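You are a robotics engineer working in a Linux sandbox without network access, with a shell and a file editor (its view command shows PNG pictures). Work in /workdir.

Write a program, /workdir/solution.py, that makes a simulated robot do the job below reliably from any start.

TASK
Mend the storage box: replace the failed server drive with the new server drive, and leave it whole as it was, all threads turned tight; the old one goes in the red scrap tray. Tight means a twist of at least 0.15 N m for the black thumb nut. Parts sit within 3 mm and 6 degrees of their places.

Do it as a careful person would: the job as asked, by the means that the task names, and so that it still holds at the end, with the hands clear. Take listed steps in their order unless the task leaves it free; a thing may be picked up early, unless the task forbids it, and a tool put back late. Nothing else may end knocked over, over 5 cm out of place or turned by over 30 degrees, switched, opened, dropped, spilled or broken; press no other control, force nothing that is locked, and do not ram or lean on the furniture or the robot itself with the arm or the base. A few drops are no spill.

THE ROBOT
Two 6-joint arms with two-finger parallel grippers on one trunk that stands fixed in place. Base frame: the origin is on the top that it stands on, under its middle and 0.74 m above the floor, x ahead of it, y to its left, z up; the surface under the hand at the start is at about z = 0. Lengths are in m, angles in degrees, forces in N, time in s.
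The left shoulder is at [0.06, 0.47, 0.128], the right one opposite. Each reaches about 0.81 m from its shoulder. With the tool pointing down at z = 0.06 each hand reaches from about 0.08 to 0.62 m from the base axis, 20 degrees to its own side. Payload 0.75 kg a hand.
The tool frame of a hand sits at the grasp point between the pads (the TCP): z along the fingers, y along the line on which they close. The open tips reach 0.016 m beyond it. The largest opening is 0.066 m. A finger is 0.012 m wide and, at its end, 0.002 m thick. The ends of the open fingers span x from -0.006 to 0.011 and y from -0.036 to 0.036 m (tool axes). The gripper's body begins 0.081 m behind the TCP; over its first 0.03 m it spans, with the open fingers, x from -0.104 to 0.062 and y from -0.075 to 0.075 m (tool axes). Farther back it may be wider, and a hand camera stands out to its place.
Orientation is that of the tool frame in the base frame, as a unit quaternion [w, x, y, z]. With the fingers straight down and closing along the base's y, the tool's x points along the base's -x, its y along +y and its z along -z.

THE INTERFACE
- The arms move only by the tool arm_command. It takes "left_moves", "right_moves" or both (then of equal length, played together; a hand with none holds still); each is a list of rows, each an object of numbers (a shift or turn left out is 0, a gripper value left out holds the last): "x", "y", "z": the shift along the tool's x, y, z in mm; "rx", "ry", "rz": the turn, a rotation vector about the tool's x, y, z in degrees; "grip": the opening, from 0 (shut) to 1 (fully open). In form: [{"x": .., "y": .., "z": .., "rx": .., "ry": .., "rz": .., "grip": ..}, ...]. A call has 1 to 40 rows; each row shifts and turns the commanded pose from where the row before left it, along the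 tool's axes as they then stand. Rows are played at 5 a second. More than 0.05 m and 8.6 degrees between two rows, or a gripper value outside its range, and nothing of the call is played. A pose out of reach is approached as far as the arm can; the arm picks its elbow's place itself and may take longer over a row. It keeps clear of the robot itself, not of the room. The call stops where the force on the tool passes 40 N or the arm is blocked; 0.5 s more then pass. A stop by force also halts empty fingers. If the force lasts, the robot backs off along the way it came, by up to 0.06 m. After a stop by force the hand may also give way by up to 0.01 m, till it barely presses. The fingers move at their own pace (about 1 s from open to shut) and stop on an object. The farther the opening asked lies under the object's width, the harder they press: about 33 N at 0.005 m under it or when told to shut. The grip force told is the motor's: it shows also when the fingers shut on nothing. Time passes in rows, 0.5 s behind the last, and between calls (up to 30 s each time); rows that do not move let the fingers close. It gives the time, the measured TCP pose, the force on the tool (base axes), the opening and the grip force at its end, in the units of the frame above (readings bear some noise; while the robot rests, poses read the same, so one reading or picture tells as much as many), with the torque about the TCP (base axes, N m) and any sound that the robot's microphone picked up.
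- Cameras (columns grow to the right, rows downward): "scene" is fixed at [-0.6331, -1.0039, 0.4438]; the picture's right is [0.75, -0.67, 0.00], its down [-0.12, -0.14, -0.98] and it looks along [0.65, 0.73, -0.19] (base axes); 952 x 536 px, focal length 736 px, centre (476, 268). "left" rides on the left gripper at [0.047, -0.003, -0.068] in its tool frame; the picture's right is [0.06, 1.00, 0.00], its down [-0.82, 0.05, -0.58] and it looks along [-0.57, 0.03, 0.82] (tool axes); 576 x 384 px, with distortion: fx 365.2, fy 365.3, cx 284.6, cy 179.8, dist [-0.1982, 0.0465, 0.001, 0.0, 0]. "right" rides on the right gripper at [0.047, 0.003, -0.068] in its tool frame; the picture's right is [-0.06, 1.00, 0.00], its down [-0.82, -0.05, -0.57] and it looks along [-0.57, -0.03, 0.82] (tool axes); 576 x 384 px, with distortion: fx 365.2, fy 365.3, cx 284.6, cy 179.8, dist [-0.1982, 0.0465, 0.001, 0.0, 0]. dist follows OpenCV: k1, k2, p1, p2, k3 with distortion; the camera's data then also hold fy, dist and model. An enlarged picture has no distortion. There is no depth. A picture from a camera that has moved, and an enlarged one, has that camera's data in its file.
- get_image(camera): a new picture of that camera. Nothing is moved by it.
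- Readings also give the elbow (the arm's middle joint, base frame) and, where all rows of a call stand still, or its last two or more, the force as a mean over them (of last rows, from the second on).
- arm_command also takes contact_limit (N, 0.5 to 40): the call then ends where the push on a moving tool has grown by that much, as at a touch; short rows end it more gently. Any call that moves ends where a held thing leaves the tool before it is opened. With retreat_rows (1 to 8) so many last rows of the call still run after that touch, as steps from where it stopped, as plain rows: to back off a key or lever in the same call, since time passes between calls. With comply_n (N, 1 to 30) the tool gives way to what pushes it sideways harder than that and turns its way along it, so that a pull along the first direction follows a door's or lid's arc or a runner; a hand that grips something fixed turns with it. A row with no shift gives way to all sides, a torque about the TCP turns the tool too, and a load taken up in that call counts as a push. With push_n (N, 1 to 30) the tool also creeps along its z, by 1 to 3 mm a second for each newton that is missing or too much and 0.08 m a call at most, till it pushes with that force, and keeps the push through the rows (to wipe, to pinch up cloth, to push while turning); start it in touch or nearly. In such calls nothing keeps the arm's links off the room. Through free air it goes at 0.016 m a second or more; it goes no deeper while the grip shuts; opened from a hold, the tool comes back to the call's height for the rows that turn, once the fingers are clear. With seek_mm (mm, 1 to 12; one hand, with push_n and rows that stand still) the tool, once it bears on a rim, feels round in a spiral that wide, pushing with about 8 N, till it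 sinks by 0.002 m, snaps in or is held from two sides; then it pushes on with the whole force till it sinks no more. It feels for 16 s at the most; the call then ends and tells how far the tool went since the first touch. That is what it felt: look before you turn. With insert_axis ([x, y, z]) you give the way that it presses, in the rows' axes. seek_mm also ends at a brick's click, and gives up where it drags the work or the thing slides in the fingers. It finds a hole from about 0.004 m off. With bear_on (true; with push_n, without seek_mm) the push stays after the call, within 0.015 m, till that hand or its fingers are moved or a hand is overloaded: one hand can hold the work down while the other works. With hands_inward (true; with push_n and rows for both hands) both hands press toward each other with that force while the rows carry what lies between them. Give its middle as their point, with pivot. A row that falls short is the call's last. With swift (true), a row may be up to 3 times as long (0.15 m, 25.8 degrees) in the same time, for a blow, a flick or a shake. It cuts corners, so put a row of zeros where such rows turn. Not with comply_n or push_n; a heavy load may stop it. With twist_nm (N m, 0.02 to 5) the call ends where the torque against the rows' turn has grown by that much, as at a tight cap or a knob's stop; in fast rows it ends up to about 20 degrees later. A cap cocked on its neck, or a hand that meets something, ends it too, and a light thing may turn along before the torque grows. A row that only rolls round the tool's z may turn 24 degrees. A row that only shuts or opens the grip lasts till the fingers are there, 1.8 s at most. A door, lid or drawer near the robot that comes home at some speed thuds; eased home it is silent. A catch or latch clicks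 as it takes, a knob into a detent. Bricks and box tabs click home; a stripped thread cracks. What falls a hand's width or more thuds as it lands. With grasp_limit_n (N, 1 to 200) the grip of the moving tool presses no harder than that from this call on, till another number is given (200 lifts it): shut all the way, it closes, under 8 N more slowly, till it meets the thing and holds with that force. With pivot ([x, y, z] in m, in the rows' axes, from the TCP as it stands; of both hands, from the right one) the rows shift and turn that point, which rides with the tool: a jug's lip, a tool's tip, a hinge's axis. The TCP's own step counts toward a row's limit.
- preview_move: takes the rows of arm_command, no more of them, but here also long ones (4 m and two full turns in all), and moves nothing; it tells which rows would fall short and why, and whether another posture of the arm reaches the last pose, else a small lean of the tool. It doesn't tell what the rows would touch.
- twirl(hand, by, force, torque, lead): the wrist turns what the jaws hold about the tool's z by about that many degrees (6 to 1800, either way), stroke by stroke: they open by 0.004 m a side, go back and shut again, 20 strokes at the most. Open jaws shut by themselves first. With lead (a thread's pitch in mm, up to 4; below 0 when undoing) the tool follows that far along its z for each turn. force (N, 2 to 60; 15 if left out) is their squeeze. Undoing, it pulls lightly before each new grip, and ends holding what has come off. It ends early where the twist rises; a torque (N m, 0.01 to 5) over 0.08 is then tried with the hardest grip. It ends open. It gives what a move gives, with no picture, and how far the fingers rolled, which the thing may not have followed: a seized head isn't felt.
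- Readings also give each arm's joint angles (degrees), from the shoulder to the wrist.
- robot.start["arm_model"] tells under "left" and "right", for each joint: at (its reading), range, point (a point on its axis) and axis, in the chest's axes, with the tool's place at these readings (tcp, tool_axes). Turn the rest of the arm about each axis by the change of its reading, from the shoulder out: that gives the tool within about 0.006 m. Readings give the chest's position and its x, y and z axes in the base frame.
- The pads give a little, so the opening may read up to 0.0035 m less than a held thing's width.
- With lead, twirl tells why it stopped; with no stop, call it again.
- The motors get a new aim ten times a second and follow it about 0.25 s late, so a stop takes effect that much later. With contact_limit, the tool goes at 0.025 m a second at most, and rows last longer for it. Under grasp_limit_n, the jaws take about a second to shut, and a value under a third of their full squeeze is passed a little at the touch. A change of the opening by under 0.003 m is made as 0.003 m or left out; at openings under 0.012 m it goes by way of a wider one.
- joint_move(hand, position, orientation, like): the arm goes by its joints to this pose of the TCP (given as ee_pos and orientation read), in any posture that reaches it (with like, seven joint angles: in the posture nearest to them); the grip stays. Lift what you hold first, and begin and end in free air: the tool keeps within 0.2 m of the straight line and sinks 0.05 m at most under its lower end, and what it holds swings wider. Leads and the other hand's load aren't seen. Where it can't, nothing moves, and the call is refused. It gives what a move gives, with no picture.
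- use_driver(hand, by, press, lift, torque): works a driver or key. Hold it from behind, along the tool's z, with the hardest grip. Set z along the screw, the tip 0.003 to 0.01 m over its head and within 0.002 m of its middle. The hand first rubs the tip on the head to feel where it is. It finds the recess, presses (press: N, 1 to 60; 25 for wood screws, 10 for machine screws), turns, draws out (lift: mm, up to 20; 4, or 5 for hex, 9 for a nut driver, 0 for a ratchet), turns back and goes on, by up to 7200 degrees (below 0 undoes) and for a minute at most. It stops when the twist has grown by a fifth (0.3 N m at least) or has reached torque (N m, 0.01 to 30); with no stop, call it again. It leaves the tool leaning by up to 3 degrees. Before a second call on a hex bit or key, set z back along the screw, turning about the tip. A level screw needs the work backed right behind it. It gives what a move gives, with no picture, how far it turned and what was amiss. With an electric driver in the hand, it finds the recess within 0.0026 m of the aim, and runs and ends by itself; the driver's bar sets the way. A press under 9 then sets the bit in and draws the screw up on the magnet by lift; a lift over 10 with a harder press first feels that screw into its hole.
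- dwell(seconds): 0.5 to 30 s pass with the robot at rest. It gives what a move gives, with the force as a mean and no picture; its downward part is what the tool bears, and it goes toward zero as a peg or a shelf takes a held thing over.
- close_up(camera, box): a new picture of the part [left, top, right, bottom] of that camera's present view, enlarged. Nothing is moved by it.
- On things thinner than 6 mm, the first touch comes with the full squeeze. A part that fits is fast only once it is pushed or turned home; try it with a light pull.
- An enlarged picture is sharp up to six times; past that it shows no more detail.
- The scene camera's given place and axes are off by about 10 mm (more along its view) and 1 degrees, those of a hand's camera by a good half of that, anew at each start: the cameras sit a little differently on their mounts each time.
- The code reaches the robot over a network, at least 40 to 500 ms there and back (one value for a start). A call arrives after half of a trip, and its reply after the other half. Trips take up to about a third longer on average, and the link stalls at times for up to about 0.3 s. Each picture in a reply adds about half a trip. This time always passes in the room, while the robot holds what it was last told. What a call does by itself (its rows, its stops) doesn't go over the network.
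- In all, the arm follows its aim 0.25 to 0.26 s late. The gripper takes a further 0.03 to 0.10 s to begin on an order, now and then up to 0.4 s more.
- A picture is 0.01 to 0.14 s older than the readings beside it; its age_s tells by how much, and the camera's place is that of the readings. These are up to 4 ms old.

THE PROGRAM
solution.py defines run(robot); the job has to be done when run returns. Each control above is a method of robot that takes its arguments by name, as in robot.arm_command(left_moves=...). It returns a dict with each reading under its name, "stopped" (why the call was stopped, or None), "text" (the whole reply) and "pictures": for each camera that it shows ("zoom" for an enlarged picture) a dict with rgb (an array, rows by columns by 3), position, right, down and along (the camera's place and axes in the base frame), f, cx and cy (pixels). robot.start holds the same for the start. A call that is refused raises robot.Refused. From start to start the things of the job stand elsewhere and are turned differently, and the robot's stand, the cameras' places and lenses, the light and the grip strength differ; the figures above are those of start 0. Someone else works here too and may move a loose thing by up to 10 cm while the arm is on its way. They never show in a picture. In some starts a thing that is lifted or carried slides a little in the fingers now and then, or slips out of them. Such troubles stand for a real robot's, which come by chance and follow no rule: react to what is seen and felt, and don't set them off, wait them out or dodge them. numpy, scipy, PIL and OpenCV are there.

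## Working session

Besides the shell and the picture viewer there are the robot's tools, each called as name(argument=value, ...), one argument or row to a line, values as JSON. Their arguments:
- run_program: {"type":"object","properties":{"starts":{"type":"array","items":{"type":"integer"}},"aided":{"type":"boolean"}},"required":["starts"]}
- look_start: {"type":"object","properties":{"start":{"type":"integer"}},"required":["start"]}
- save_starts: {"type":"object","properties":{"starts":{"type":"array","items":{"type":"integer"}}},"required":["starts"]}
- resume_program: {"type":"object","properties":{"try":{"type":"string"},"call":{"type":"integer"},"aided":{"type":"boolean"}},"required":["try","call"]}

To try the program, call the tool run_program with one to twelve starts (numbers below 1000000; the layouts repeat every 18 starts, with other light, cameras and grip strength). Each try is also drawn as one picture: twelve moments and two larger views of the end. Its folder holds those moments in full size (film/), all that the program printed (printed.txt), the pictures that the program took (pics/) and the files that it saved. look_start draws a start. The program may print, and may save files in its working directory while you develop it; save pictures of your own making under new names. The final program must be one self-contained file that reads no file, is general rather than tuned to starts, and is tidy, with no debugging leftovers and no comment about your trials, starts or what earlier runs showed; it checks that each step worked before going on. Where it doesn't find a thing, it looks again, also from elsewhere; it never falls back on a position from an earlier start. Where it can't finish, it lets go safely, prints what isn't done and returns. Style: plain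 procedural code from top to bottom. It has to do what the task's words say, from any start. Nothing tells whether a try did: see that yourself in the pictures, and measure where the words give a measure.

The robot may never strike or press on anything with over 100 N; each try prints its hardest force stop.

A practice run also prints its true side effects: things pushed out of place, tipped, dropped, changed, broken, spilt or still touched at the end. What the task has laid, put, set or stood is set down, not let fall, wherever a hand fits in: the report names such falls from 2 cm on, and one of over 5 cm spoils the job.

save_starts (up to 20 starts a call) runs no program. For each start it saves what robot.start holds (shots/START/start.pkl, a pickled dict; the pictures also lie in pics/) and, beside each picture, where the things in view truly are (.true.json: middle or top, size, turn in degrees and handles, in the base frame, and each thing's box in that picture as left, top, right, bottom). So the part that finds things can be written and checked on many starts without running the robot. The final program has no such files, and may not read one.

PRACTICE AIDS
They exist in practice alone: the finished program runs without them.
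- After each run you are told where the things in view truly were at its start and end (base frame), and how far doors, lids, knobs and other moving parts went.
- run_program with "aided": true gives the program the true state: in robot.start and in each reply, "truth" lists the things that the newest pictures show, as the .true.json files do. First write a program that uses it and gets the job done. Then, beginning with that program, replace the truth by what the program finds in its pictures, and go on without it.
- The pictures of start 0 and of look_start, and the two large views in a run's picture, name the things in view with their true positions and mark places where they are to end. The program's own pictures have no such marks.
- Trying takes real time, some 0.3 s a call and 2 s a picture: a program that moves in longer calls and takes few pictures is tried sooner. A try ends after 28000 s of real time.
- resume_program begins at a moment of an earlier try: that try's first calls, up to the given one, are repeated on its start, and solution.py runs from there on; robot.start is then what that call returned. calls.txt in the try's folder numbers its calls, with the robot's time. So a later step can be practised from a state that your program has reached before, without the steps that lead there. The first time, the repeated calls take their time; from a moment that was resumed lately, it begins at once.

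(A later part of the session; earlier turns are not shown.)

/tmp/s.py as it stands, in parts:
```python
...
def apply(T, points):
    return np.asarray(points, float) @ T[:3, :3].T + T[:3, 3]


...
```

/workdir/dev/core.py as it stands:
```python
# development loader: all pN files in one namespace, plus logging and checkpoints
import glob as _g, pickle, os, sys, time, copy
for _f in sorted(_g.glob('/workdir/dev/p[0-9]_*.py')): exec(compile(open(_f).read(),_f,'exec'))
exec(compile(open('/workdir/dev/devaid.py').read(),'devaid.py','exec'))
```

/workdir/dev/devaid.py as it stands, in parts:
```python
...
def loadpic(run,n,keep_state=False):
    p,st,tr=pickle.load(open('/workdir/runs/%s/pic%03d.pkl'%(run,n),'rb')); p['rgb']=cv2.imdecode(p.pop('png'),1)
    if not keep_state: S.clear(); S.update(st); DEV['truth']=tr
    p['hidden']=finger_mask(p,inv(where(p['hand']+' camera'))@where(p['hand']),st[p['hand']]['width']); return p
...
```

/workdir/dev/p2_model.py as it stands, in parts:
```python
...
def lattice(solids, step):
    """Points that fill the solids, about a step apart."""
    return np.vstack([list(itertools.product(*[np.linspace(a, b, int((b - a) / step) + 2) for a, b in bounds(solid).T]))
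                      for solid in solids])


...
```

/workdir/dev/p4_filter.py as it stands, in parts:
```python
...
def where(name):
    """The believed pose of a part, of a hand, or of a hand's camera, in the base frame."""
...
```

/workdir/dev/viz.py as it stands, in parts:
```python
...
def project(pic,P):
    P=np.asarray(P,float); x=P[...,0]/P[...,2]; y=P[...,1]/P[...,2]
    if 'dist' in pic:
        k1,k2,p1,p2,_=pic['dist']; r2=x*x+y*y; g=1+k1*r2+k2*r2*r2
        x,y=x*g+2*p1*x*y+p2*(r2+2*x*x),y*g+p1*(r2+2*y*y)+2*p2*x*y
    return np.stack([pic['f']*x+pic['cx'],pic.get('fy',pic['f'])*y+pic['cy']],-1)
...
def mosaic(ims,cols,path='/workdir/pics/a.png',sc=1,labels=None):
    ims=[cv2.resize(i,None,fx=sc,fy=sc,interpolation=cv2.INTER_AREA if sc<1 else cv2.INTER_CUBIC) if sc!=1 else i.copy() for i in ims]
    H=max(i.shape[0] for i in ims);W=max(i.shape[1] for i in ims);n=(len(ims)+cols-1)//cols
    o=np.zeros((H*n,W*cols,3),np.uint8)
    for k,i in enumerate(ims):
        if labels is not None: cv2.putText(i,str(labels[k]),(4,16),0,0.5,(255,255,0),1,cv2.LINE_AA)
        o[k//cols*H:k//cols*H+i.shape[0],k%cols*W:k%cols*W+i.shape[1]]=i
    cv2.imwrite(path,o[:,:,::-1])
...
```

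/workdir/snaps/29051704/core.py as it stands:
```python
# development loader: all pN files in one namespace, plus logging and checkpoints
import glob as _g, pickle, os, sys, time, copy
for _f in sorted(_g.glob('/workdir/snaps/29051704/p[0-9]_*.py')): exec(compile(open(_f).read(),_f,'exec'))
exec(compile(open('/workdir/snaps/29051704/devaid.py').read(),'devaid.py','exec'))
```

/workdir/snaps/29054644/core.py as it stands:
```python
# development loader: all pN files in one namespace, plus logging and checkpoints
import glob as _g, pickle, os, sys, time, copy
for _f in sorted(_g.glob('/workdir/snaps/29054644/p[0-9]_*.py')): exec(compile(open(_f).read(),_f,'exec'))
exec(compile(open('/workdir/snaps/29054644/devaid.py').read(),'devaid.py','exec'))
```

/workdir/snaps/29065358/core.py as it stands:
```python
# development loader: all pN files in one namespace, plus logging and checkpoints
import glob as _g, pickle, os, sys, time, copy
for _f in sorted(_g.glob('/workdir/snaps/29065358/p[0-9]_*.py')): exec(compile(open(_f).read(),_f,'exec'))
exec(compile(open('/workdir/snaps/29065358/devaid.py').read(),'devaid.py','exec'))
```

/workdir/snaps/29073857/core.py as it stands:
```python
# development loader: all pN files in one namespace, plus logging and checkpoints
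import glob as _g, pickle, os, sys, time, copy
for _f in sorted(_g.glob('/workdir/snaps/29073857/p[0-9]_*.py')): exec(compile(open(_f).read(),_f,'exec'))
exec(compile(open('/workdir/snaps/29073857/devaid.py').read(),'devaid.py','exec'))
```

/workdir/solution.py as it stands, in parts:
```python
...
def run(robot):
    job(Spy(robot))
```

```bash
cd /workdir/runs; echo "=== 59"; grep -n "STEP 12" -A200 043_start59/trace.txt | grep -v " pic " | tail -32 | cut -c1-200; echo "=== 61"; grep "twist right" 043_start61/trace.txt | tail -22 | awk '{printf "%s:%s %s %s w%s | ",$4,$5,$6,$7,$9}'; echo; echo "=== 58"; grep "twist right" 043_start58/trace.txt | tail -26 | awk '{printf "%s:%s %s %s w%s | ",$4,$5,$6,$7,$9}'; echo; grep "twist left" 043_start58/trace.txt | tail -30 | awk '{printf "%s:%s %s %s w%s | ",$4,$5,$6,$7,$9}'; echo; echo "=== 63";  grep -B22 -A3 "TROUBLE" 043_start63/trace.txt | cut -c1-200
```

```text
=== 59
621- > watch left bridge #477
622-   = line right (257 -461 391 y-177 t1) -> None [ 1.9  0.4 -1.2] F[ 1.2 -1.5  0.1] w66.1 #478
623-   = line right (52 -113 365 y-140 t10) -> None [-1.3 -0.3 -0.4] F[-0.3 -5.  -3.9] w66.1 #480
624-  = travel right (52 -113 365 y-140 t10) -> None [-1.3 -0.3 -0.4] F[-0.3 -5.  -3.9] w66.1 #480
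630- = check_hold bridge . -> None off seat [ 1.5  1.6 35.9  0.2  0.1  0. ] #482
631- = settle left . -> 0.8715 [ 1.7 -1.3 -4.1  0.1 -0.2  0. ] #482
632- = line left (160 -29 180 y98 t1) -> None [-0.4  0.4  0.8] F[-0.6  3.7 -2.8] w51.0 #483
638- = check_hold bridge . -> None off seat [-0.4 -0.4 32.9 -0.2  0.   0.2] #485
639- = settle left . -> 0.3589 [ 0.1 -0.1  0.5 -0.1  0.1 -0.1] #489
640- = feel_about left (160 -29 175 y98 t1) -> None [-0.   0.9 -1.2  0.3  0.3  0.2] F[-0.6  5.9 -5.7] w51.0 #490
641- = line left (160 -29 172 y98 t1) -> None [ 0.9 -0.2  0.6] F[ 0.  -2.5 -1.7] w51.0 #491
647- = check_hold bridge . -> None off seat [ 0.3  0.9 24.6 -0.1 -0.1  0.1] #493
648- = line left (160 -29 147 y98 t1) -> None [ 0.9 -0.3  4.1] F[-0.1 -3.7  0.9] w51.0 #494
649- > let_go left bridge chassis #494
650-  = line left (162 -29 196 y98 t0) -> None [-0.5  0.3  0.3] F[ 0.1  1.6 -1.1] w66.1 #496
651- > confirm_seat bridge . #496
656-  seat [-0.1  0.1 -0.1  0.   0.   0.2]
657- TRUTH step chassis[ 0 -1 -1] hood[-6 -4  0] bridge[-1 -1 -1] bar[ 0 -1 -1] tray[ 1 -2 -1] old drive[ 2 -1  0] new drive[-1 -2 -1] left nut[ 0 -2  0] right nut[-7 -3 -1]
658- CHECKPOINT call 499
659- ==== STEP 13 putting on the hood #499 t988
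660- > fetch hood . #499
661-  = choose_grasp hood (491 -639 -0 y-0 t0) -> right (0 0 103 y180 t0) (161 -28 67 y-82 t0)  #499
662-  > locate hood right #499
663- TROUBLE the left arm has no free way
664- TRUTH trouble chassis[ 0 -1 -1] hood[-6 -4  0] bridge[-1 -1 -1] bar[ 0 -1 -1] tray[ 1 -2 -1] old drive[ 2 -1  0] new drive[-1 -2 -1] left nut[ 0 -2  0] right nut[-7 -3 -1]
665- > free_hands #500
666- > free_hands #500
667- > free_hands #500
668- > free_hands #500
669- > free_hands #500
670- > free_hands #500
671- > free_hands #500
=== 61
5:30 0.12 0.03 w0.0213 | 5:60 0.08 -0.00 w0.0213 | 5:90 0.08 -0.01 w0.0213 | 5:120 0.12 0.03 w0.0213 | 5:150 0.10 0.01 w0.0213 | 5:180 0.09 0.01 w0.0213 | 5:210 0.17 0.09 w0.0213 | 5:220 0.14 0.05 w0.0213 | 5:230 0.18 0.09 w0.0213 | 5:240 0.16 0.07 w0.0213 | 5:250 0.19 0.10 w0.0213 | 5:260 0.18 0.10 w0.0213 | 5:270 0.24 0.15 w0.0213 | 5:280 0.25 0.17 w0.0213 | 5:290 0.32 0.23 w0.0213 | 5:300 0.29 0.21 w0.0213 | 6:10 0.26 0.17 w0.0229 | 6:20 0.35 0.27 w0.0229 | 6:30 0.31 0.22 w0.0229 | 6:40 0.25 0.16 w0.0229 | 6:50 0.07 -0.02 w0.0221 | 7:10 0.18 0.09 w0.0216 | 
=== 58
5:60 0.11 0.02 w0.0221 | 5:90 0.15 0.07 w0.0221 | 5:120 0.09 0.01 w0.0221 | 5:150 0.07 -0.01 w0.0221 | 5:180 0.12 0.04 w0.0221 | 5:210 0.15 0.07 w0.0221 | 5:240 0.16 0.08 w0.0221 | 5:250 0.14 0.06 w0.0221 | 5:260 0.17 0.09 w0.0221 | 5:270 0.12 0.04 w0.0221 | 5:280 0.15 0.06 w0.0221 | 5:290 0.16 0.08 w0.0221 | 5:300 0.18 0.10 w0.0221 | 6:10 0.17 0.09 w0.0229 | 6:20 0.16 0.08 w0.0229 | 6:30 0.24 0.16 w0.0229 | 6:40 0.20 0.12 w0.0229 | 6:50 0.23 0.15 w0.0229 | 6:60 0.19 0.11 w0.0225 | 6:70 0.16 0.08 w0.0212 | 6:80 0.25 0.16 w0.0212 | 6:90 0.23 0.15 w0.0212 | 6:100 0.52 0.44 w0.0216 | 6:110 0.44 0.36 w0.0225 | 6:120 0.14 0.06 w0.0216 | 7:10 0.56 0.48 w0.0214 | 
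5:30 0.13 0.02 w0.0225 | 5:60 0.11 -0.00 w0.0225 | 5:90 0.12 0.01 w0.0225 | 5:120 0.07 -0.04 w0.0223 | 5:150 0.07 -0.04 w0.0223 | 5:180 0.11 0.01 w0.0223 | 5:210 0.15 0.04 w0.0223 | 5:240 0.12 0.01 w0.0223 | 5:270 0.10 -0.01 w0.0223 | 5:300 0.10 -0.01 w0.0223 | 6:30 0.10 -0.01 w0.0229 | 6:60 0.12 0.01 w0.0229 | 6:90 0.09 -0.02 w0.0229 | 6:120 0.12 0.01 w0.0229 | 6:150 0.08 -0.03 w0.0229 | 6:180 0.14 0.03 w0.0229 | 6:210 0.09 -0.02 w0.0229 | 6:240 0.11 0.00 w0.0229 | 6:270 0.07 -0.04 w0.0229 | 6:300 0.13 0.03 w0.0229 | 7:30 0.14 0.03 w0.0212 | 7:60 0.12 0.01 w0.0212 | 7:90 0.13 0.02 w0.0212 | 7:120 0.12 0.01 w0.0212 | 7:150 0.17 0.06 w0.0212 | 7:180 0.33 0.22 w0.0212 | 7:190 0.42 0.31 w0.0214 | 7:200 0.38 0.27 w0.0223 | 7:210 0.16 0.05 w0.0223 | 8:10 0.35 0.24 w0.0212 | 
=== 63
   pull 2 [-0.  -0.4  2.7] [0.3, -0.7, -1.0]
   pull 2 [-0.4  0.3  5.2] [0.2, 2.9, 0.4]
  = comes_off right -> True F[0.2 2.9 0.4] w22.3 #725
  = line right (184 -145 192 y99 t0) -> None [-0.4 -1.4 -1.2] F[-1.5 -1.2 -1.3] w22.3 #726
   pic 170 r right nut 0.47 n25 e0.40 [-4.5 -0.1 -4.1 -0.   1.7  0. ] REJECTED
   pic 170 r right nut 0.83 n54 e0.78 [ -9.6   0.1   1.2  -0.1 -10.4   0.1] 
   pic 170 r chassis 1.00 n70 e1.00 [ 0.2  0.2  0.6 -0.   0.   0. ] 
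  = check_hold right nut . -> None off seat [ -5.2   4.1  21.2  -2.8  -9.8 -33.7] #729
  = line right (179 -150 178 y39 t0) -> None [-1.9 -0.7  2. ] F[0.9 2.2 0. ] w21.2 #730
  = settle right . -> 0.7622 [-0.3 -0.3  0.2 -0.5 -0.2 -0.2] #732
  = line right (179 -150 174 y39 t0) -> None [-0.1  0.1 -0.7] F[1.  1.7 0.4] w21.2 #733
  nut down [ -0.1  -0.2   5.1  -3.1  -9.7 -34.2] [0.6, 2.3, 6.4]
  = feel_about right (179 -150 174 y39 t0) -> None [-0.2  0.1 -0.3  0.   0.   0.3] F[2.1 2.3 1.8] w21.2 #735
   pull 2 [-0.1  0.1  0.1] [-0.8, -12.8, 2.0]
   pull 2 [-0.1  0.2  0.1] [-1.0, -12.7, 2.5]
   pull 3 [-0.2  0.2  0.1] [-0.5, -12.5, 1.7]
   pull 3 [-0.3  0.4  0.3] [-2.3, -12.4, 2.1]
   pull 3 [-0.6  0.8  0.4] [-1.3, -12.9, -1.9]
  = comes_off right -> False F[ -2.1 -14.3   4.7] w21.2 #742
 pic 171 r chassis 0.24 n40 e0.05 [ 2.7 -2.5  0.6 -0.1  0.   0.4] REJECTED
 pic 171 r right nut 0.04 n2 e0.07 [ 2.5  3.8 -0.2  0.1 -0.1  0.5] REJECTED
 = settle right . -> 0.5827 [-0.5  0.2 -0.2 -0.   0.1  0.6] #747
 TROUBLE the fingers didn't close on the right nut
 TRUTH trouble chassis[4 8 0] hood[ 5  9 -1] tray[-2 -1 -1] old drive[-2  1 -1] left nut[6 8 1] right nut[1 9 0]
 > free_hands #750
   = line right (188 -146 226 y39 t0) -> None [-0.6  1.8  0.1] F[-0.1 -1.  -0.7] w48.1 #752
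```

```bash
cd /workdir/runs; grep -A75 "STEP 10" 043_start58/trace.txt | tail -58 | grep -v "pic .* chassis" | cut -c1-170; grep -A2 "go into its bay" 043_start58/trace.txt | cut -c1-200; cat ../dev/sh.py ../dev/t_map.py
```

```text
   = line right (332 -142 135 y-90 t0) -> None [-0.3 -1.3 -2.4] F[-1.5 -0.3 -4.2] w14.5 #480
    pic 118 r new drive 0.92 n288 e0.76 [ 0.2  0.1 -0.2  0.3  0.2  0.1] 
    pic 118 r new drive 0.92 n288 e0.75 [ 0.2  0.1 -0.3  0.4  0.2  0.1] 
   = check_hold new drive . -> None off seat [-54.9 146.4  21.4  -0.8   0.2 151.7] #481
  = line right (331 -143 246 y-90 t1) -> None [-0.6 -1.6 -1.1] F[-0.5 -1.  -3.6] w14.5 #482
  = line right (213 -39 221 y118 t1) -> None [-0.3 -1.7 -3.7] F[ 1.6  0.7 -2.3] w14.5 #484
 = travel right (213 -39 221 y118 t1) -> None [-0.3 -1.7 -3.7] F[ 1.6  0.7 -2.3] w14.5 #484
 > watch right new drive #484
  = travel left (142 114 231 y120 t40) -> None [ 3.7  1.8 -5.8] F[-0.9 -0.3 -0.9] w65.7 #485
 = line right (213 -39 221 y118 t1) -> None [-0.4 -1.8 -3. ] F[-2.4 -4.  -3.5] w14.5 #486
  pic 119 r new drive 0.93 n269 e0.79 [-0.  -0.2  0.1 -0.4 -0.  -0.1] 
  pic 120 l new drive 0.88 n112 e0.52 [ 1.1 -0.1  1.4 -0.  -0.2 -0.1] 
  pic 119 r new drive 0.93 n269 e0.80 [-0.  -0.3  0.2 -0.5  0.  -0.1] 
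  pic 120 l new drive 0.88 n112 e0.52 [ 1.1 -0.2  1.3 -0.  -0.2 -0. ] 
 = check_hold new drive . -> None off seat [  2.4   0.3 107.7  -0.4  -0.6   0.1] #488
 = settle right . -> 0.8242 [ 0.5  0.1  1.6  0.4  0.5 -0. ] #492
 = line right (213 -40 176 y118 t0) -> None [ 0.8 -2.7  0.4] F[-0.3 -2.6 -3.3] w14.5 #493
  pic 121 r new drive 0.93 n226 e0.82 [-0.  -0.  -0.1 -0.1  0.   0. ] 
  pic 122 l new drive 0.86 n74 e0.58 [-0.  -0.1  0.1 -0.  -0.1 -0.1] 
  pic 121 r new drive 0.93 n242 e0.82 [-0.  -0.  -0.1 -0.2  0.1 -0. ] 
  pic 122 l new drive 0.86 n73 e0.56 [ 0.  -0.1  0.1 -0.  -0.1 -0.1] 
 = check_hold new drive . -> None off seat [ 1.   2.3 65.4 -0.2 -0.3 -0.2] #495
 = settle right . -> 0.9037 [ 0.3 -0.2  0.5  0.1  0.6  0.2] #496
 = line right (213 -40 113 y118 t0) -> None [ 0.8 -0.2  2. ] F[-0.9 -2.  -2.5] w14.5 #497
 push 12 [-0.7  0.4  1.4  0.2 -0.   0.2] [-0.3, 1.6, 12.1] 
 [499 arm_command] heard: snap
 push 18 [-0.2  0.2  0.3  0.1 -0.   0.1] [-0.9, -1.5, 13.7]  snap
 > let_go right new drive chassis #500
  = line right (214 -39 156 y118 t0) -> None [-1.1 -0.7  1.5] F[-1.  -0.8 -1.5] w24.6 #502
 > confirm_seat new drive . #502
  pic 123 r new drive 0.93 n206 e0.78 [ 0.2 -0.1  0.7 -0.2  0.2  0. ] 
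  pic 124 l new drive 0.92 n80 e0.86 [-0.1  0.1 -0.5 -0.  -0.2  0. ] 
  seat [ 0.4 -0.2  0.4 -0.1 -0.2  0.1]
 TRUTH step chassis[ 7  0 -1] hood[9 0 0] bridge[ 9 -4  0] bar[ 9 -2  0] tray[ 9  0 -1] old drive[10 -1  0] new drive[7 0 0] left nut[11  0 -1] right nut[11 -2  0]
 CHECKPOINT call 505
 ==== STEP 11 putting on the clamp bar #505 t965
 > fetch bar . #505
  = choose_grasp bar (510 -639 -0 y-30 t0) -> right (0 0 18 y180 t0) (229 -31 116 y-152 t0)  #505
  > locate bar right #505
   = travel left (260 460 320 y177 t0) -> None [-1.   0.1 -3.4] F[ 0.4 -1.2 -0.8] w65.7 #506
    = line right (213 -39 311 y118 t0) -> None [0.4 1.9 0.8] F[2.7 8.1 4.5] w24.6 #507
    = line right (528 -642 178 y-0 t15) -> None [ 3.  -1.3  4.4] F[ 2.3 -1.1  2.2] w65.7 #509
   = travel right (528 -642 178 y-0 t15) -> None [ 3.  -1.3  4.4] F[ 2.3 -1.1  2.2] w65.7 #509
   pic 125 r bar 1.00 n158 e1.00 [-0.2 -0.1  0.3 -0.  -0.   0.1] 
  = choose_grasp bar (509 -639 -0 y-30 t0) -> right (0 0 18 y180 t0) (229 -31 116 y-152 t0)  #510
  > pick right bar (0 0 18 y180 t0) #510
   > reach_for right bar (0 0 18 y180 t0) #510
     = line right (509 -639 68 y150 t0) -> None [-1.4 -0.7  0.6] F[-0.8 -0.2 -0.2] w39.9 #512
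    = travel right (509 -639 68 y150 t0) -> None [-1.4 -0.7  0.6] F[-0.8 -0.2 -0.2] w39.9 #512
    pic 126 r bar 0.00 n0 e0.03 [ 0. -0. -0.  0.  0. -0.] REJECTED
 TROUBLE the bar isn't where it was
 TRUTH trouble chassis[ 7  0 -1] hood[9 0 0] bridge[ 9 -4  0] bar[-14  70   0] at [0.523, -0.709, 0.007] tray[ 9  0 -1] old drive[10 -1  0] new drive[7 0 0] left nut[11  
 TROUBLE the new drive doesn't go into its bay
 TRUTH trouble chassis[ 7  0 -1] hood[9 0 0] bridge[ 9 -4  0] bar[ 9 -2  0] tray[ 9  0 -1] old drive[10 -1  0] new drive[ 8 -2  0] left nut[12  0 -1] right nut[11 -2  0]
 > free_hands #454
# usage: sh.py run n1,n2,... [cols] [scale] [gamma]   (fit overlays if n has an f suffix)
import sys
from core import *
from viz import mosaic
run=sys.argv[1]; L=sys.argv[2].split(','); cols=int(sys.argv[3]) if len(sys.argv)>3 else 3; sc=float(sys.argv[4]) if len(sys.argv)>4 else 1; g=float(sys.argv[5]) if len(sys.argv)>5 else 1
ims=[]
for n in L:
    if n.endswith('f'): im=cv2.imread('/workdir/runs/%s/fit%03d.jpg'%(run,int(n[:-1])))[:,:,::-1]
    elif n.endswith('m'): im=cv2.imread(sorted(__import__('glob').glob('/workdir/runs/%s/film/*'%run))[int(n[:-1])])[:,:,::-1]; im=cv2.resize(im,(576,int(576*im.shape[0]/im.shape[1])))
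    else: im=loadpic(run,int(n))['rgb']
    ims.append((255*(im/255.)**g).astype(np.uint8))
mosaic(ims,cols,sc=sc,labels=L)
# usage: t_map.py run:call ...
import sys; sys.path.insert(0,'/workdir/dev')
from core import *
def mapimg(extra=None):
    m=terrain(0); im=cv2.applyColorMap(np.clip(m/0.28*255,0,255).astype(np.uint8),cv2.COLORMAP_JET); im[m==0]=(230,230,230)
    im=cv2.resize(im,None,fx=2,fy=2,interpolation=0)
    px=lambda p:tuple(int(a) for a in np.round((np.asarray(p)[:2]-AREA[0])/CELL*2))
    for h in SIDE:
        for r in (0.26,0.56): cv2.circle(im,px(shoulder(h)),int(r/CELL*2),(0,0,0),1)
    if extra: extra(im,px)
    return im[::-1].copy()
if __name__=='__main__':
    ims=[]
    for a in sys.argv[1:]:
        run,call=a.split(':'); restore(None,run,int(call)); ims.append(mapimg()); cv2.putText(ims[-1],a,(100,20),0,0.5,(0,0,0))
    cv2.imwrite('/workdir/pics/a.png',np.hstack(ims))
```

```bash
cd /workdir/runs; awk '/STEP 10/{c++} c==1' 043_start58/trace.txt | grep -v "pic .* chassis" | awk '/TROUBLE/{exit} {print}' | tail -62 | awk '!(/ pic /&&seen[$2 $3]++)' | cut -c1-150
```

```text
  = line right (213 -40 222 y118 t1) -> None [ 0.5  0.5 -2.2] F[ 1.8  2.5 -1.2] w14.5 #419
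 = travel right (213 -40 222 y118 t1) -> None [ 0.5  0.5 -2.2] F[ 1.8  2.5 -1.2] w14.5 #419
 > watch right new drive #419
  = travel left (142 113 231 y120 t40) -> None [-0.1  0.4 -6.7] F[-0.3 -2.6 -0.1] w65.7 #420
 = line right (213 -40 222 y118 t1) -> None [ 0.   0.6 -0. ] F[ 0.7  2.8 -1.4] w14.5 #421
  pic 100 r new drive 0.85 n201 e0.80 [-0.   0.1 -4.4  0.9  0.   0.2] 
  pic 101 l new drive 0.93 n135 e0.47 [ 2.4 -0.4  1.2 -0.1  0.3 -0.7] 
 = check_hold new drive . -> None off seat [  0.2   1.2 106.9   1.    0.1  -0.1] #423
 = settle right . -> 0.7638 [ 0.2  1.   0.1 -0.1  0.1  0.2] #424
 = line right (214 -40 180 y118 t1) -> None [ 0.5 -0.4  0.1] F[ 1.7  3.9 -1.5] w14.5 #425
  pic 102 r new drive 0.86 n202 e0.81 [ 0.   0.6 -1.4  0.4  0.   0.1] 
  pic 103 l new drive 0.91 n90 e0.64 [ 0.1 -0.3  0.5 -0.2  0.  -0.1] 
 = check_hold new drive . -> None off seat [-0.2  2.  64.5  0.5  0.  -0.1] #427
 = settle right . -> 0.554 [-0.5 -0.1 -0.1 -0.2 -0.1 -0.1] #431
  [432 STOPPED] stopped in row 9 (right hand): the force on the tool changed by as much as was asked; the commanded pose now lies on the row's line, a
  [432 arm_command] stopped in row 9 (right hand): the force on the tool changed by as much as was asked; the commanded pose now lies on the row's lin
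 = line right (214 -40 118 y118 t2) -> stopped in row 9 (right hand): the force on the tool changed by as much as was asked; the commanded pose now li
 = line right (214 -40 163 y118 t2) -> None [0.3 0.4 0.3] F[-1.7 -3.2 -2.6] w14.5 #433
  pic 104 r new drive 0.86 n201 e0.80 [ 0.   0.4 -0.7  0.1  0.   0.2] 
  pic 105 l new drive 0.86 n69 e0.84 [ 0.1 -0.2  0.8 -0.2 -0.1 -0. ] 
 = check_hold new drive . -> None off seat [ 0.1 -0.  47.8  0.  -0.2 -0.3] #435
 = settle right . -> 0.3327 [ 0.1  0.1  0.2 -0.1  0.1 -0.3] #435
  [436 STOPPED] stopped in row 5 (right hand): the force on the tool changed by as much as was asked; the commanded pose now lies on the row's line, a
  [436 arm_command] stopped in row 5 (right hand): the force on the tool changed by as much as was asked; the commanded pose now lies on the row's lin
 = line right (214 -40 118 y118 t2) -> stopped in row 5 (right hand): the force on the tool changed by as much as was asked; the commanded pose now li
 = line right (214 -40 164 y118 t2) -> None [-0.2  1.7  0.9] F[ 0.4  1.8 -0.6] w14.5 #437
  pic 106 r new drive 0.86 n201 e0.80 [ 0.   0.3 -0.6  0.1  0.   0.1] 
  pic 107 l new drive 0.88 n71 e0.87 [-0.3 -0.1  0.8 -0.2  0.  -0.1] 
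 = check_hold new drive . -> None off seat [-0.2 -0.9 48.6  0.3 -0.4  0.1] #439
 = settle right . -> 0.9151 [ 0.1  1.6  1.  -0.4  0.2  0.1] #439
  [440 STOPPED] stopped in row 6 (right hand): the force on the tool changed by as much as was asked; the commanded pose now lies on the row's line, a
  [440 arm_command] stopped in row 6 (right hand): the force on the tool changed by as much as was asked; the commanded pose now lies on the row's lin
 = line right (214 -40 118 y118 t2) -> stopped in row 6 (right hand): the force on the tool changed by as much as was asked; the commanded pose now li
 = line right (214 -40 164 y118 t2) -> None [ 0.6  0.6 -6. ] F[ 1.4  2.3 -2.1] w14.5 #441
  pic 108 r new drive 0.87 n203 e0.81 [ 0.1  0.3 -0.5 -0.1  0.   0.2] 
  pic 109 l new drive 0.86 n65 e0.87 [-0.2 -0.1  0.7 -0.2  0.1 -0. ] 
 = check_hold new drive . -> None off seat [ 0.8  1.4 42.5  0.9 -0.9  0.2] #443
 = settle right . -> 0.9306 [ 0.5  1.1  1.3 -0.1  0.1  0. ] #447
  [448 STOPPED] stopped in row 8 (right hand): the force on the tool changed by as much as was asked; the commanded pose now lies on the row's line, a
  [448 arm_command] stopped in row 8 (right hand): the force on the tool changed by as much as was asked; the commanded pose now lies on the row's lin
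 = line right (214 -40 118 y118 t1) -> stopped in row 8 (right hand): the force on the tool changed by as much as was asked; the commanded pose now li
 = line right (214 -40 163 y118 t1) -> None [ 0.8  1.2 -3.7] F[ 1.   1.6 -1.9] w14.5 #449
  pic 110 r new drive 0.85 n196 e0.79 [-0.1  0.3 -0.4  0.2 -0.   0.2] 
  pic 111 l new drive 0.85 n65 e0.86 [ 0.3 -0.4  1.1 -0.4 -0.1 -0.1] 
 = check_hold new drive . -> None off seat [-0.8 -0.3 44.   0.1 -0.3  0.1] #451
 = settle right . -> 0.8187 [ 1.   1.1 -3.3 -0.3  0.2  0.1] #451
  [452 STOPPED] stopped in row 6 (right hand): the force on the tool changed by as much as was asked; the commanded pose now lies on the row's line, a
  [452 arm_command] stopped in row 6 (right hand): the force on the tool changed by as much as was asked; the commanded pose now lies on the row's lin
 = line right (213 -40 118 y117 t1) -> stopped in row 6 (right hand): the force on the tool changed by as much as was asked; the commanded pose now li
 = line right (213 -40 226 y117 t1) -> None [-2.6  3.8 -4.3] F[-1.7 -4.9 -4.7] w14.5 #453
```

```bash
cd /workdir/runs; grep -A28 "TROUBLE the left nut has" 043_start57/trace.txt | grep -E "pic|locate" | head; grep -A200 "STEP 14" 043_start57/trace.txt | grep -E "pic.*nut|nut down" | head -14| cut -c1-130;  grep -A28 "TROUBLE the left nut has" 043_start66/trace.txt | grep -E "pic|locate" | head -8
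```

```text
 > locate left nut #156
  pic 47 l left nut 0.97 n34 e0.95 [-22.7  -2.8  -0.5   0.1   0.1  -0.2] 
 > locate right nut left #159
  pic 48 l chassis 0.87 n209 e0.88 [-0.7  1.8 -0.1  0.9  0.2  0.3] 
  pic 49 l chassis 0.93 n193 e0.91 [ 1.  -0.1 -0.   0.3  0.  -0.2] 
  pic 49 l right nut 0.88 n56 e0.87 [-0.  -0.1  0.   0.   0.  -0. ] 
  pic 50 l chassis 0.92 n209 e0.91 [-0.2  0.3  0.   0.2  0.   0.1] 
  pic 50 l right nut 0.91 n68 e0.90 [-0.  -0.1  0.   0.   0.  -0. ] 
  pic 51 l chassis 0.88 n202 e0.85 [-0.1 -0.1 -0.1  0.1  0.  -0. ] 
  pic 51 l right nut 0.89 n79 e0.87 [-0.1 -0.1 -0.1  0.   0.   0. ] 
    pic 170 l left nut 0.95 n33 e0.91 [ 0.2 -0.7 -0.2 -0.1  0.   0. ] 
   > pick left left nut (0 0 20 y180 t0) #578
     pic 171 l left nut 0.95 n58 e0.91 [-0.1 -0.5 -0.4 -0.  -0.   6.6] 
     pic 172 l left nut 0.95 n71 e0.89 [ 0.8 -0.1 -1.7 -0.   0.  -3.1] 
     pic 173 l left nut 0.83 n73 e0.79 [ 0.5  0.1 -1.2 -0.   0.1 -1.5] 
     pic 174 l left nut 0.89 n43 e0.85 [ 0.6  0.2 -1.   0.  -0.2 -0.4] 
     pic 174 l left nut 0.89 n43 e0.84 [ 0.7  0.2 -1.2  0.  -0.7 -0. ] 
   pic 175 l left nut 0.86 n42 e0.75 [ 0.2  0.  -0.4  0.  -0.6 -0.1] 
   pic 175 l left nut 0.86 n40 e0.73 [ 0.3  0.  -0.6  0.  -1.  -0. ] 
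  nut down [ -1.1  -0.2   3.5   1.6   0.  154.9] [0.7, -1.2, 0.2]
   pic 176 l left nut 0.81 n39 e0.72 [ 0.1  0.  -0.2 -0.  -0.3 -0. ] 
   pic 176 l left nut 0.78 n37 e0.71 [ 0.1  0.  -0.2 -0.1 -0.4 -0. ] 
  nut down [  0.2   0.1   4.2   1.5  -0.1 155.2] [-0.4, 0.1, 0.2]
   pic 177 l left nut 0.83 n40 e0.74 [ 0.   0.  -0.1 -0.  -0.  -0. ] 
 > locate left nut #186
  pic 49 l left nut 0.33 n10 e0.32 [-23.4  16.6  -0.1   0.    0.1   0. ] REJECTED
  pic 50 l left nut 0.32 n8 e0.34 [-22.8  20.5  -0.4   0.1   0.1  -0. ] REJECTED
   pic 50 left nut no edges
   pic 50 left nut no edges
   pic 50 left nut no edges
   pic 49 l left nut 0.40 n12 e0.45 [ 2.7 -2.9 -0.1 -0.  -0.  -0. ] REJECTED
   pic 51 l left nut 0.68 n10 e0.64 [-3.5  2.9 -0.6  0.1  0.1  0. ] REJECTED
```

```bash
cd /workdir/dev; export OMP_NUM_THREADS=1 OPENBLAS_NUM_THREADS=1; python3 sh.py 043_start58 104f,105f,108f,121f,122f,109 3 1.1 0.8
```

```text
(no output)
```

View /workdir/pics/a.png

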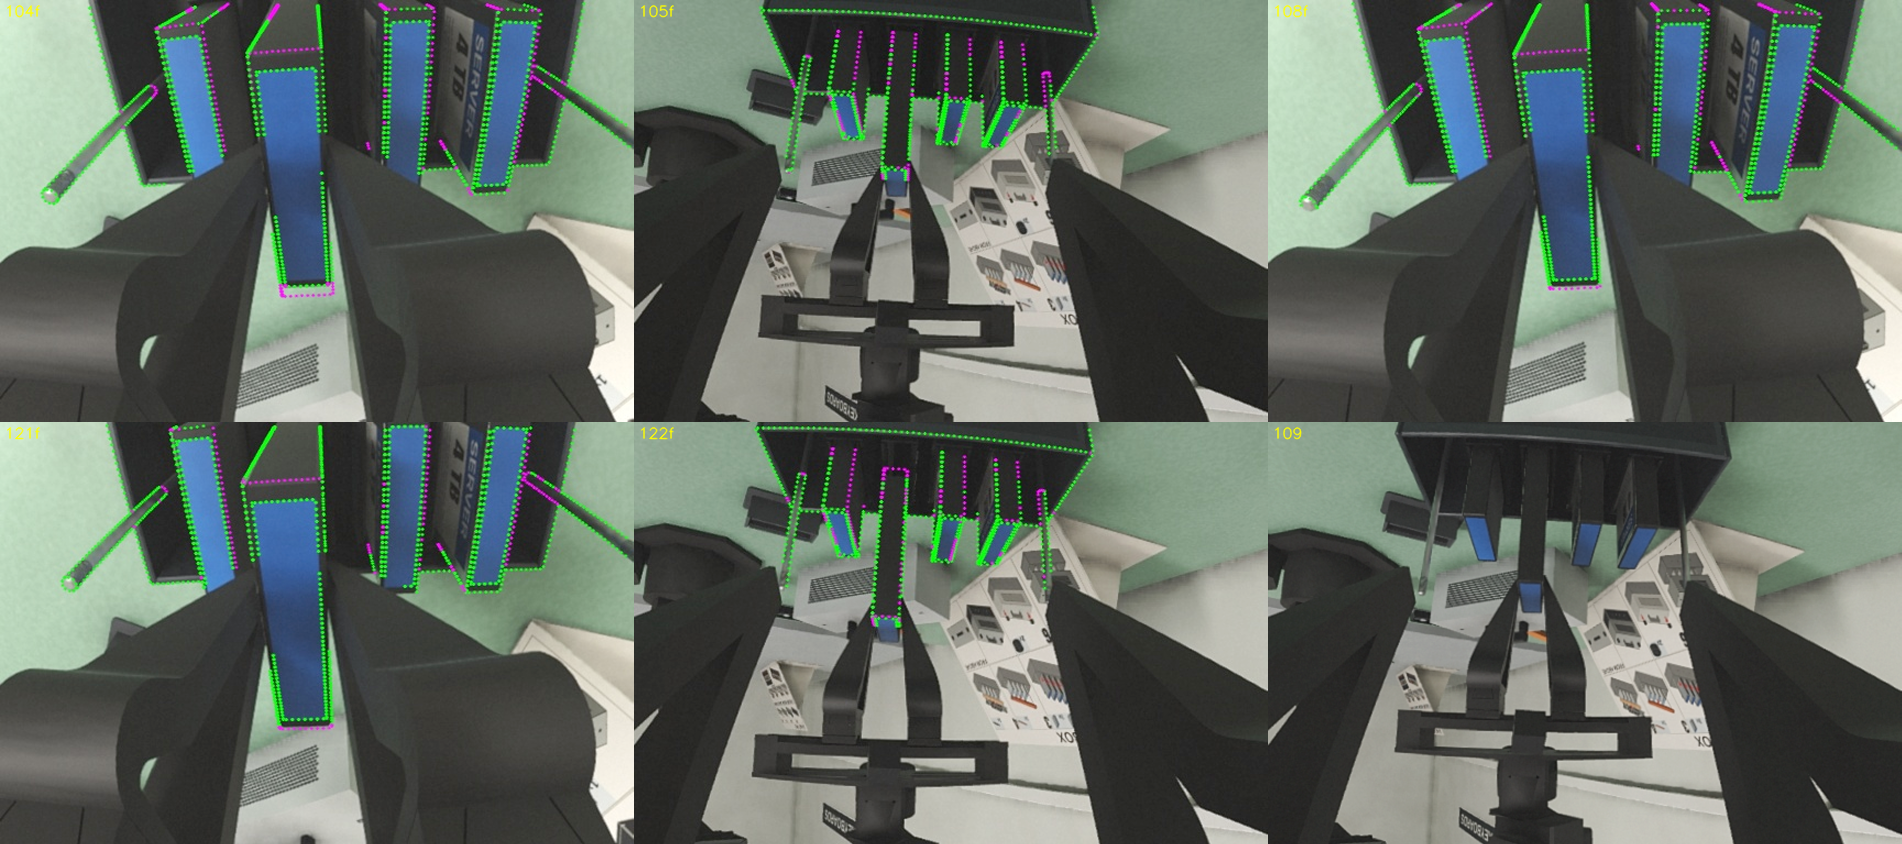

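```bash
cd /workdir/dev; export OMP_NUM_THREADS=1 OPENBLAS_NUM_THREADS=1; cat > t_crop.py <<'E'
# t_crop.py name half gamma cols run:n ...  crops round the believed (or true, with T prefix) place of a part
import sys
from core import *
from viz import mosaic
name,half,g,cols=sys.argv[1],float(sys.argv[2]),float(sys.argv[3]),int(sys.argv[4]); ims=[]; L=[]
for a in sys.argv[5:]:
    run,n,*at=a.split(':'); p=loadpic(run,int(n)); c=apply(where(name),lattice(MODEL[name],1).mean(0)) if not at else np.array(eval(at[0]))
    Q=apply(p['eye'],c); u=project(p,Q); h=int(p['f']*half/Q[2])
    im=cv2.getRectSubPix(p['rgb'],(2*h,2*h),tuple(map(float,u))); im=cv2.resize(im,(300,300),interpolation=cv2.INTER_CUBIC)
    ims.append((255*(im/255.)**g).astype(np.uint8)); L.append(run[-2:]+':'+n)
mosaic(ims,cols,sc=1,labels=L)
E
grep -A200 "STEP 14" ../runs/043_start62/trace.txt | grep -E "pic.*nut" | head -6| cut -c1-60; python3 t_crop.py "left nut" 0.022 0.5 6 043_start57:170 043_start57:171 043_start57:172 043_start57:173 043_start57:174 043_start57:47:0.346,0.546,0.008 043_start62:150 043_start62:151 043_start62:152 043_start62:153 043_start66:49:0.4,0.285,0.011 043_start66:50:0.4,0.285,0.011
```

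```text
    pic 156 l left nut 0.82 n28 e0.74 [-1.8  0.3 -0.1 -0.   
   > pick left left nut (0 0 20 y180 t0) #564
     pic 157 l left nut 1.00 n59 e0.99 [ 0.3 -0.9 -0.2 -0.  
     pic 158 l left nut 0.94 n69 e0.89 [ 0.3  0.  -0.2  0.  
     pic 159 l left nut 0.91 n81 e0.85 [ 0.3  0.2 -0.6  0.  
     pic 160 l left nut 0.92 n47 e0.88 [ 0.5  0.6 -0.7 -0.  Traceback (most recent call last):
  File "/workdir/dev/t_crop.py", line 9, in <module>
    im=cv2.getRectSubPix(p['rgb'],(2*h,2*h),tuple(map(float,u))); im=cv2.resize(im,(300,300),interpolation=cv2.INTER_CUBIC)
cv2.error: OpenCV(4.12.0) /io/opencv/modules/core/src/matrix.cpp:246: error: (-215:Assertion failed) s >= 0 in function 'setSize'
```

View /workdir/pics/a.png

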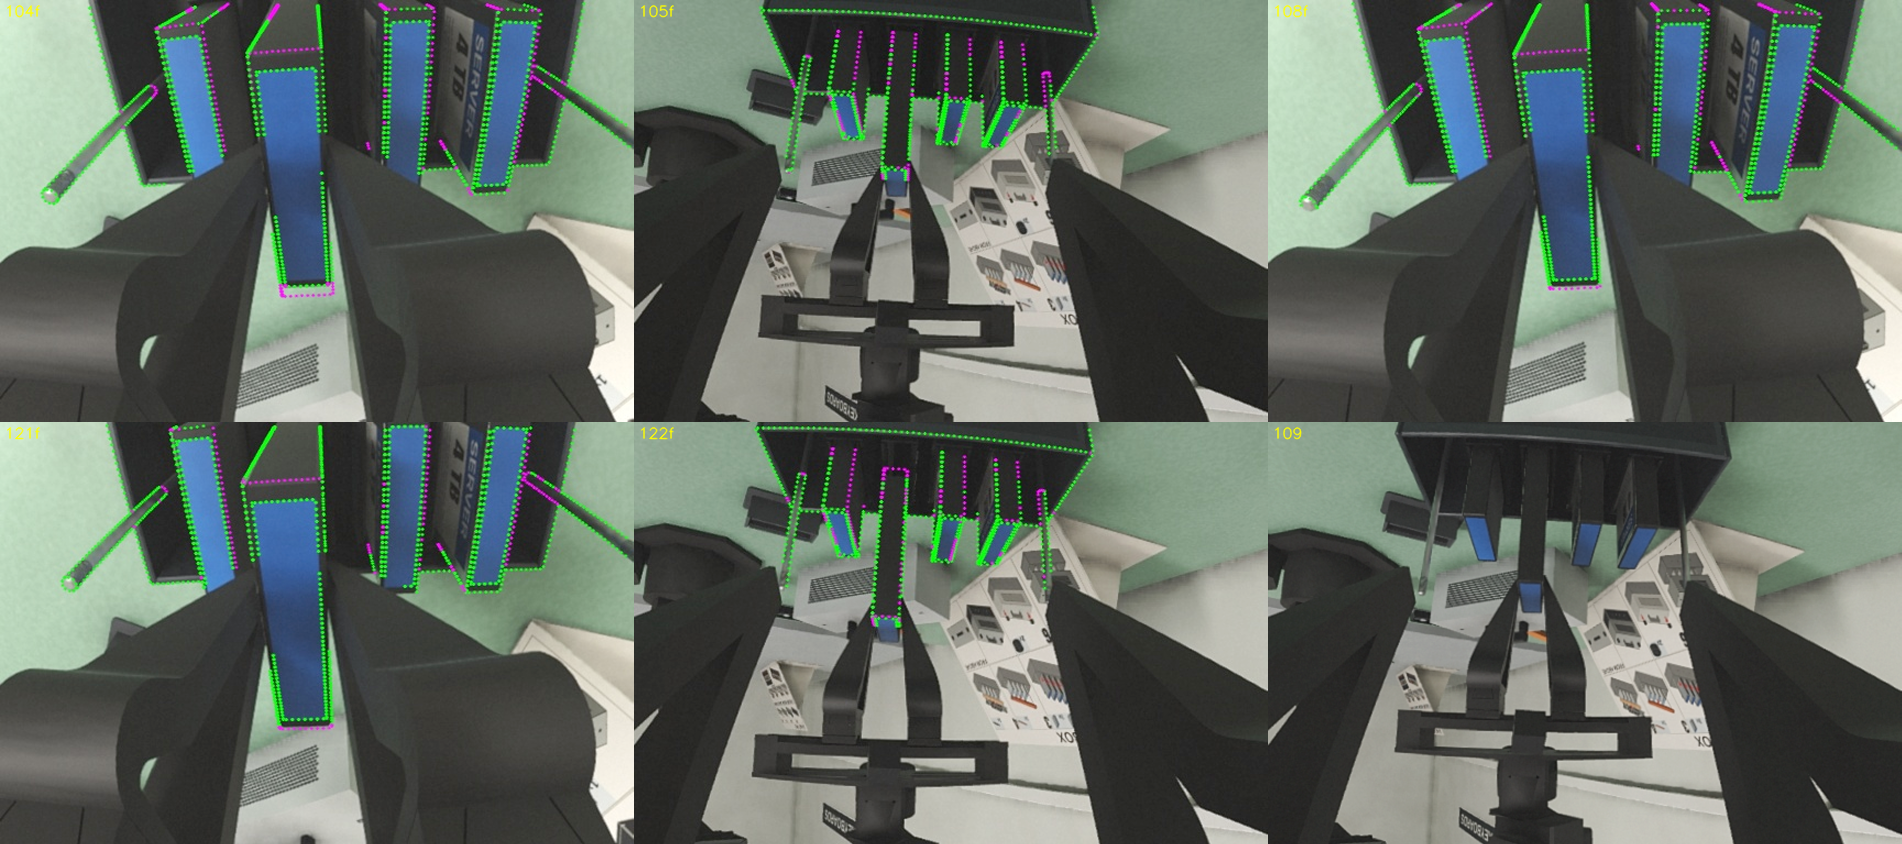

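```bash
cd /workdir/dev; export OMP_NUM_THREADS=1 OPENBLAS_NUM_THREADS=1; python3 t_crop.py "left nut" 0.022 0.5 6 043_start57:170 043_start57:171 043_start57:172 043_start57:173 043_start57:174 043_start57:47:0.346,0.546,0.008 043_start62:156 043_start62:157 043_start62:158 043_start62:159 043_start66:49:0.4,0.285,0.011 043_start66:50:0.4,0.285,0.011 && echo ok
```

```text
ok
```

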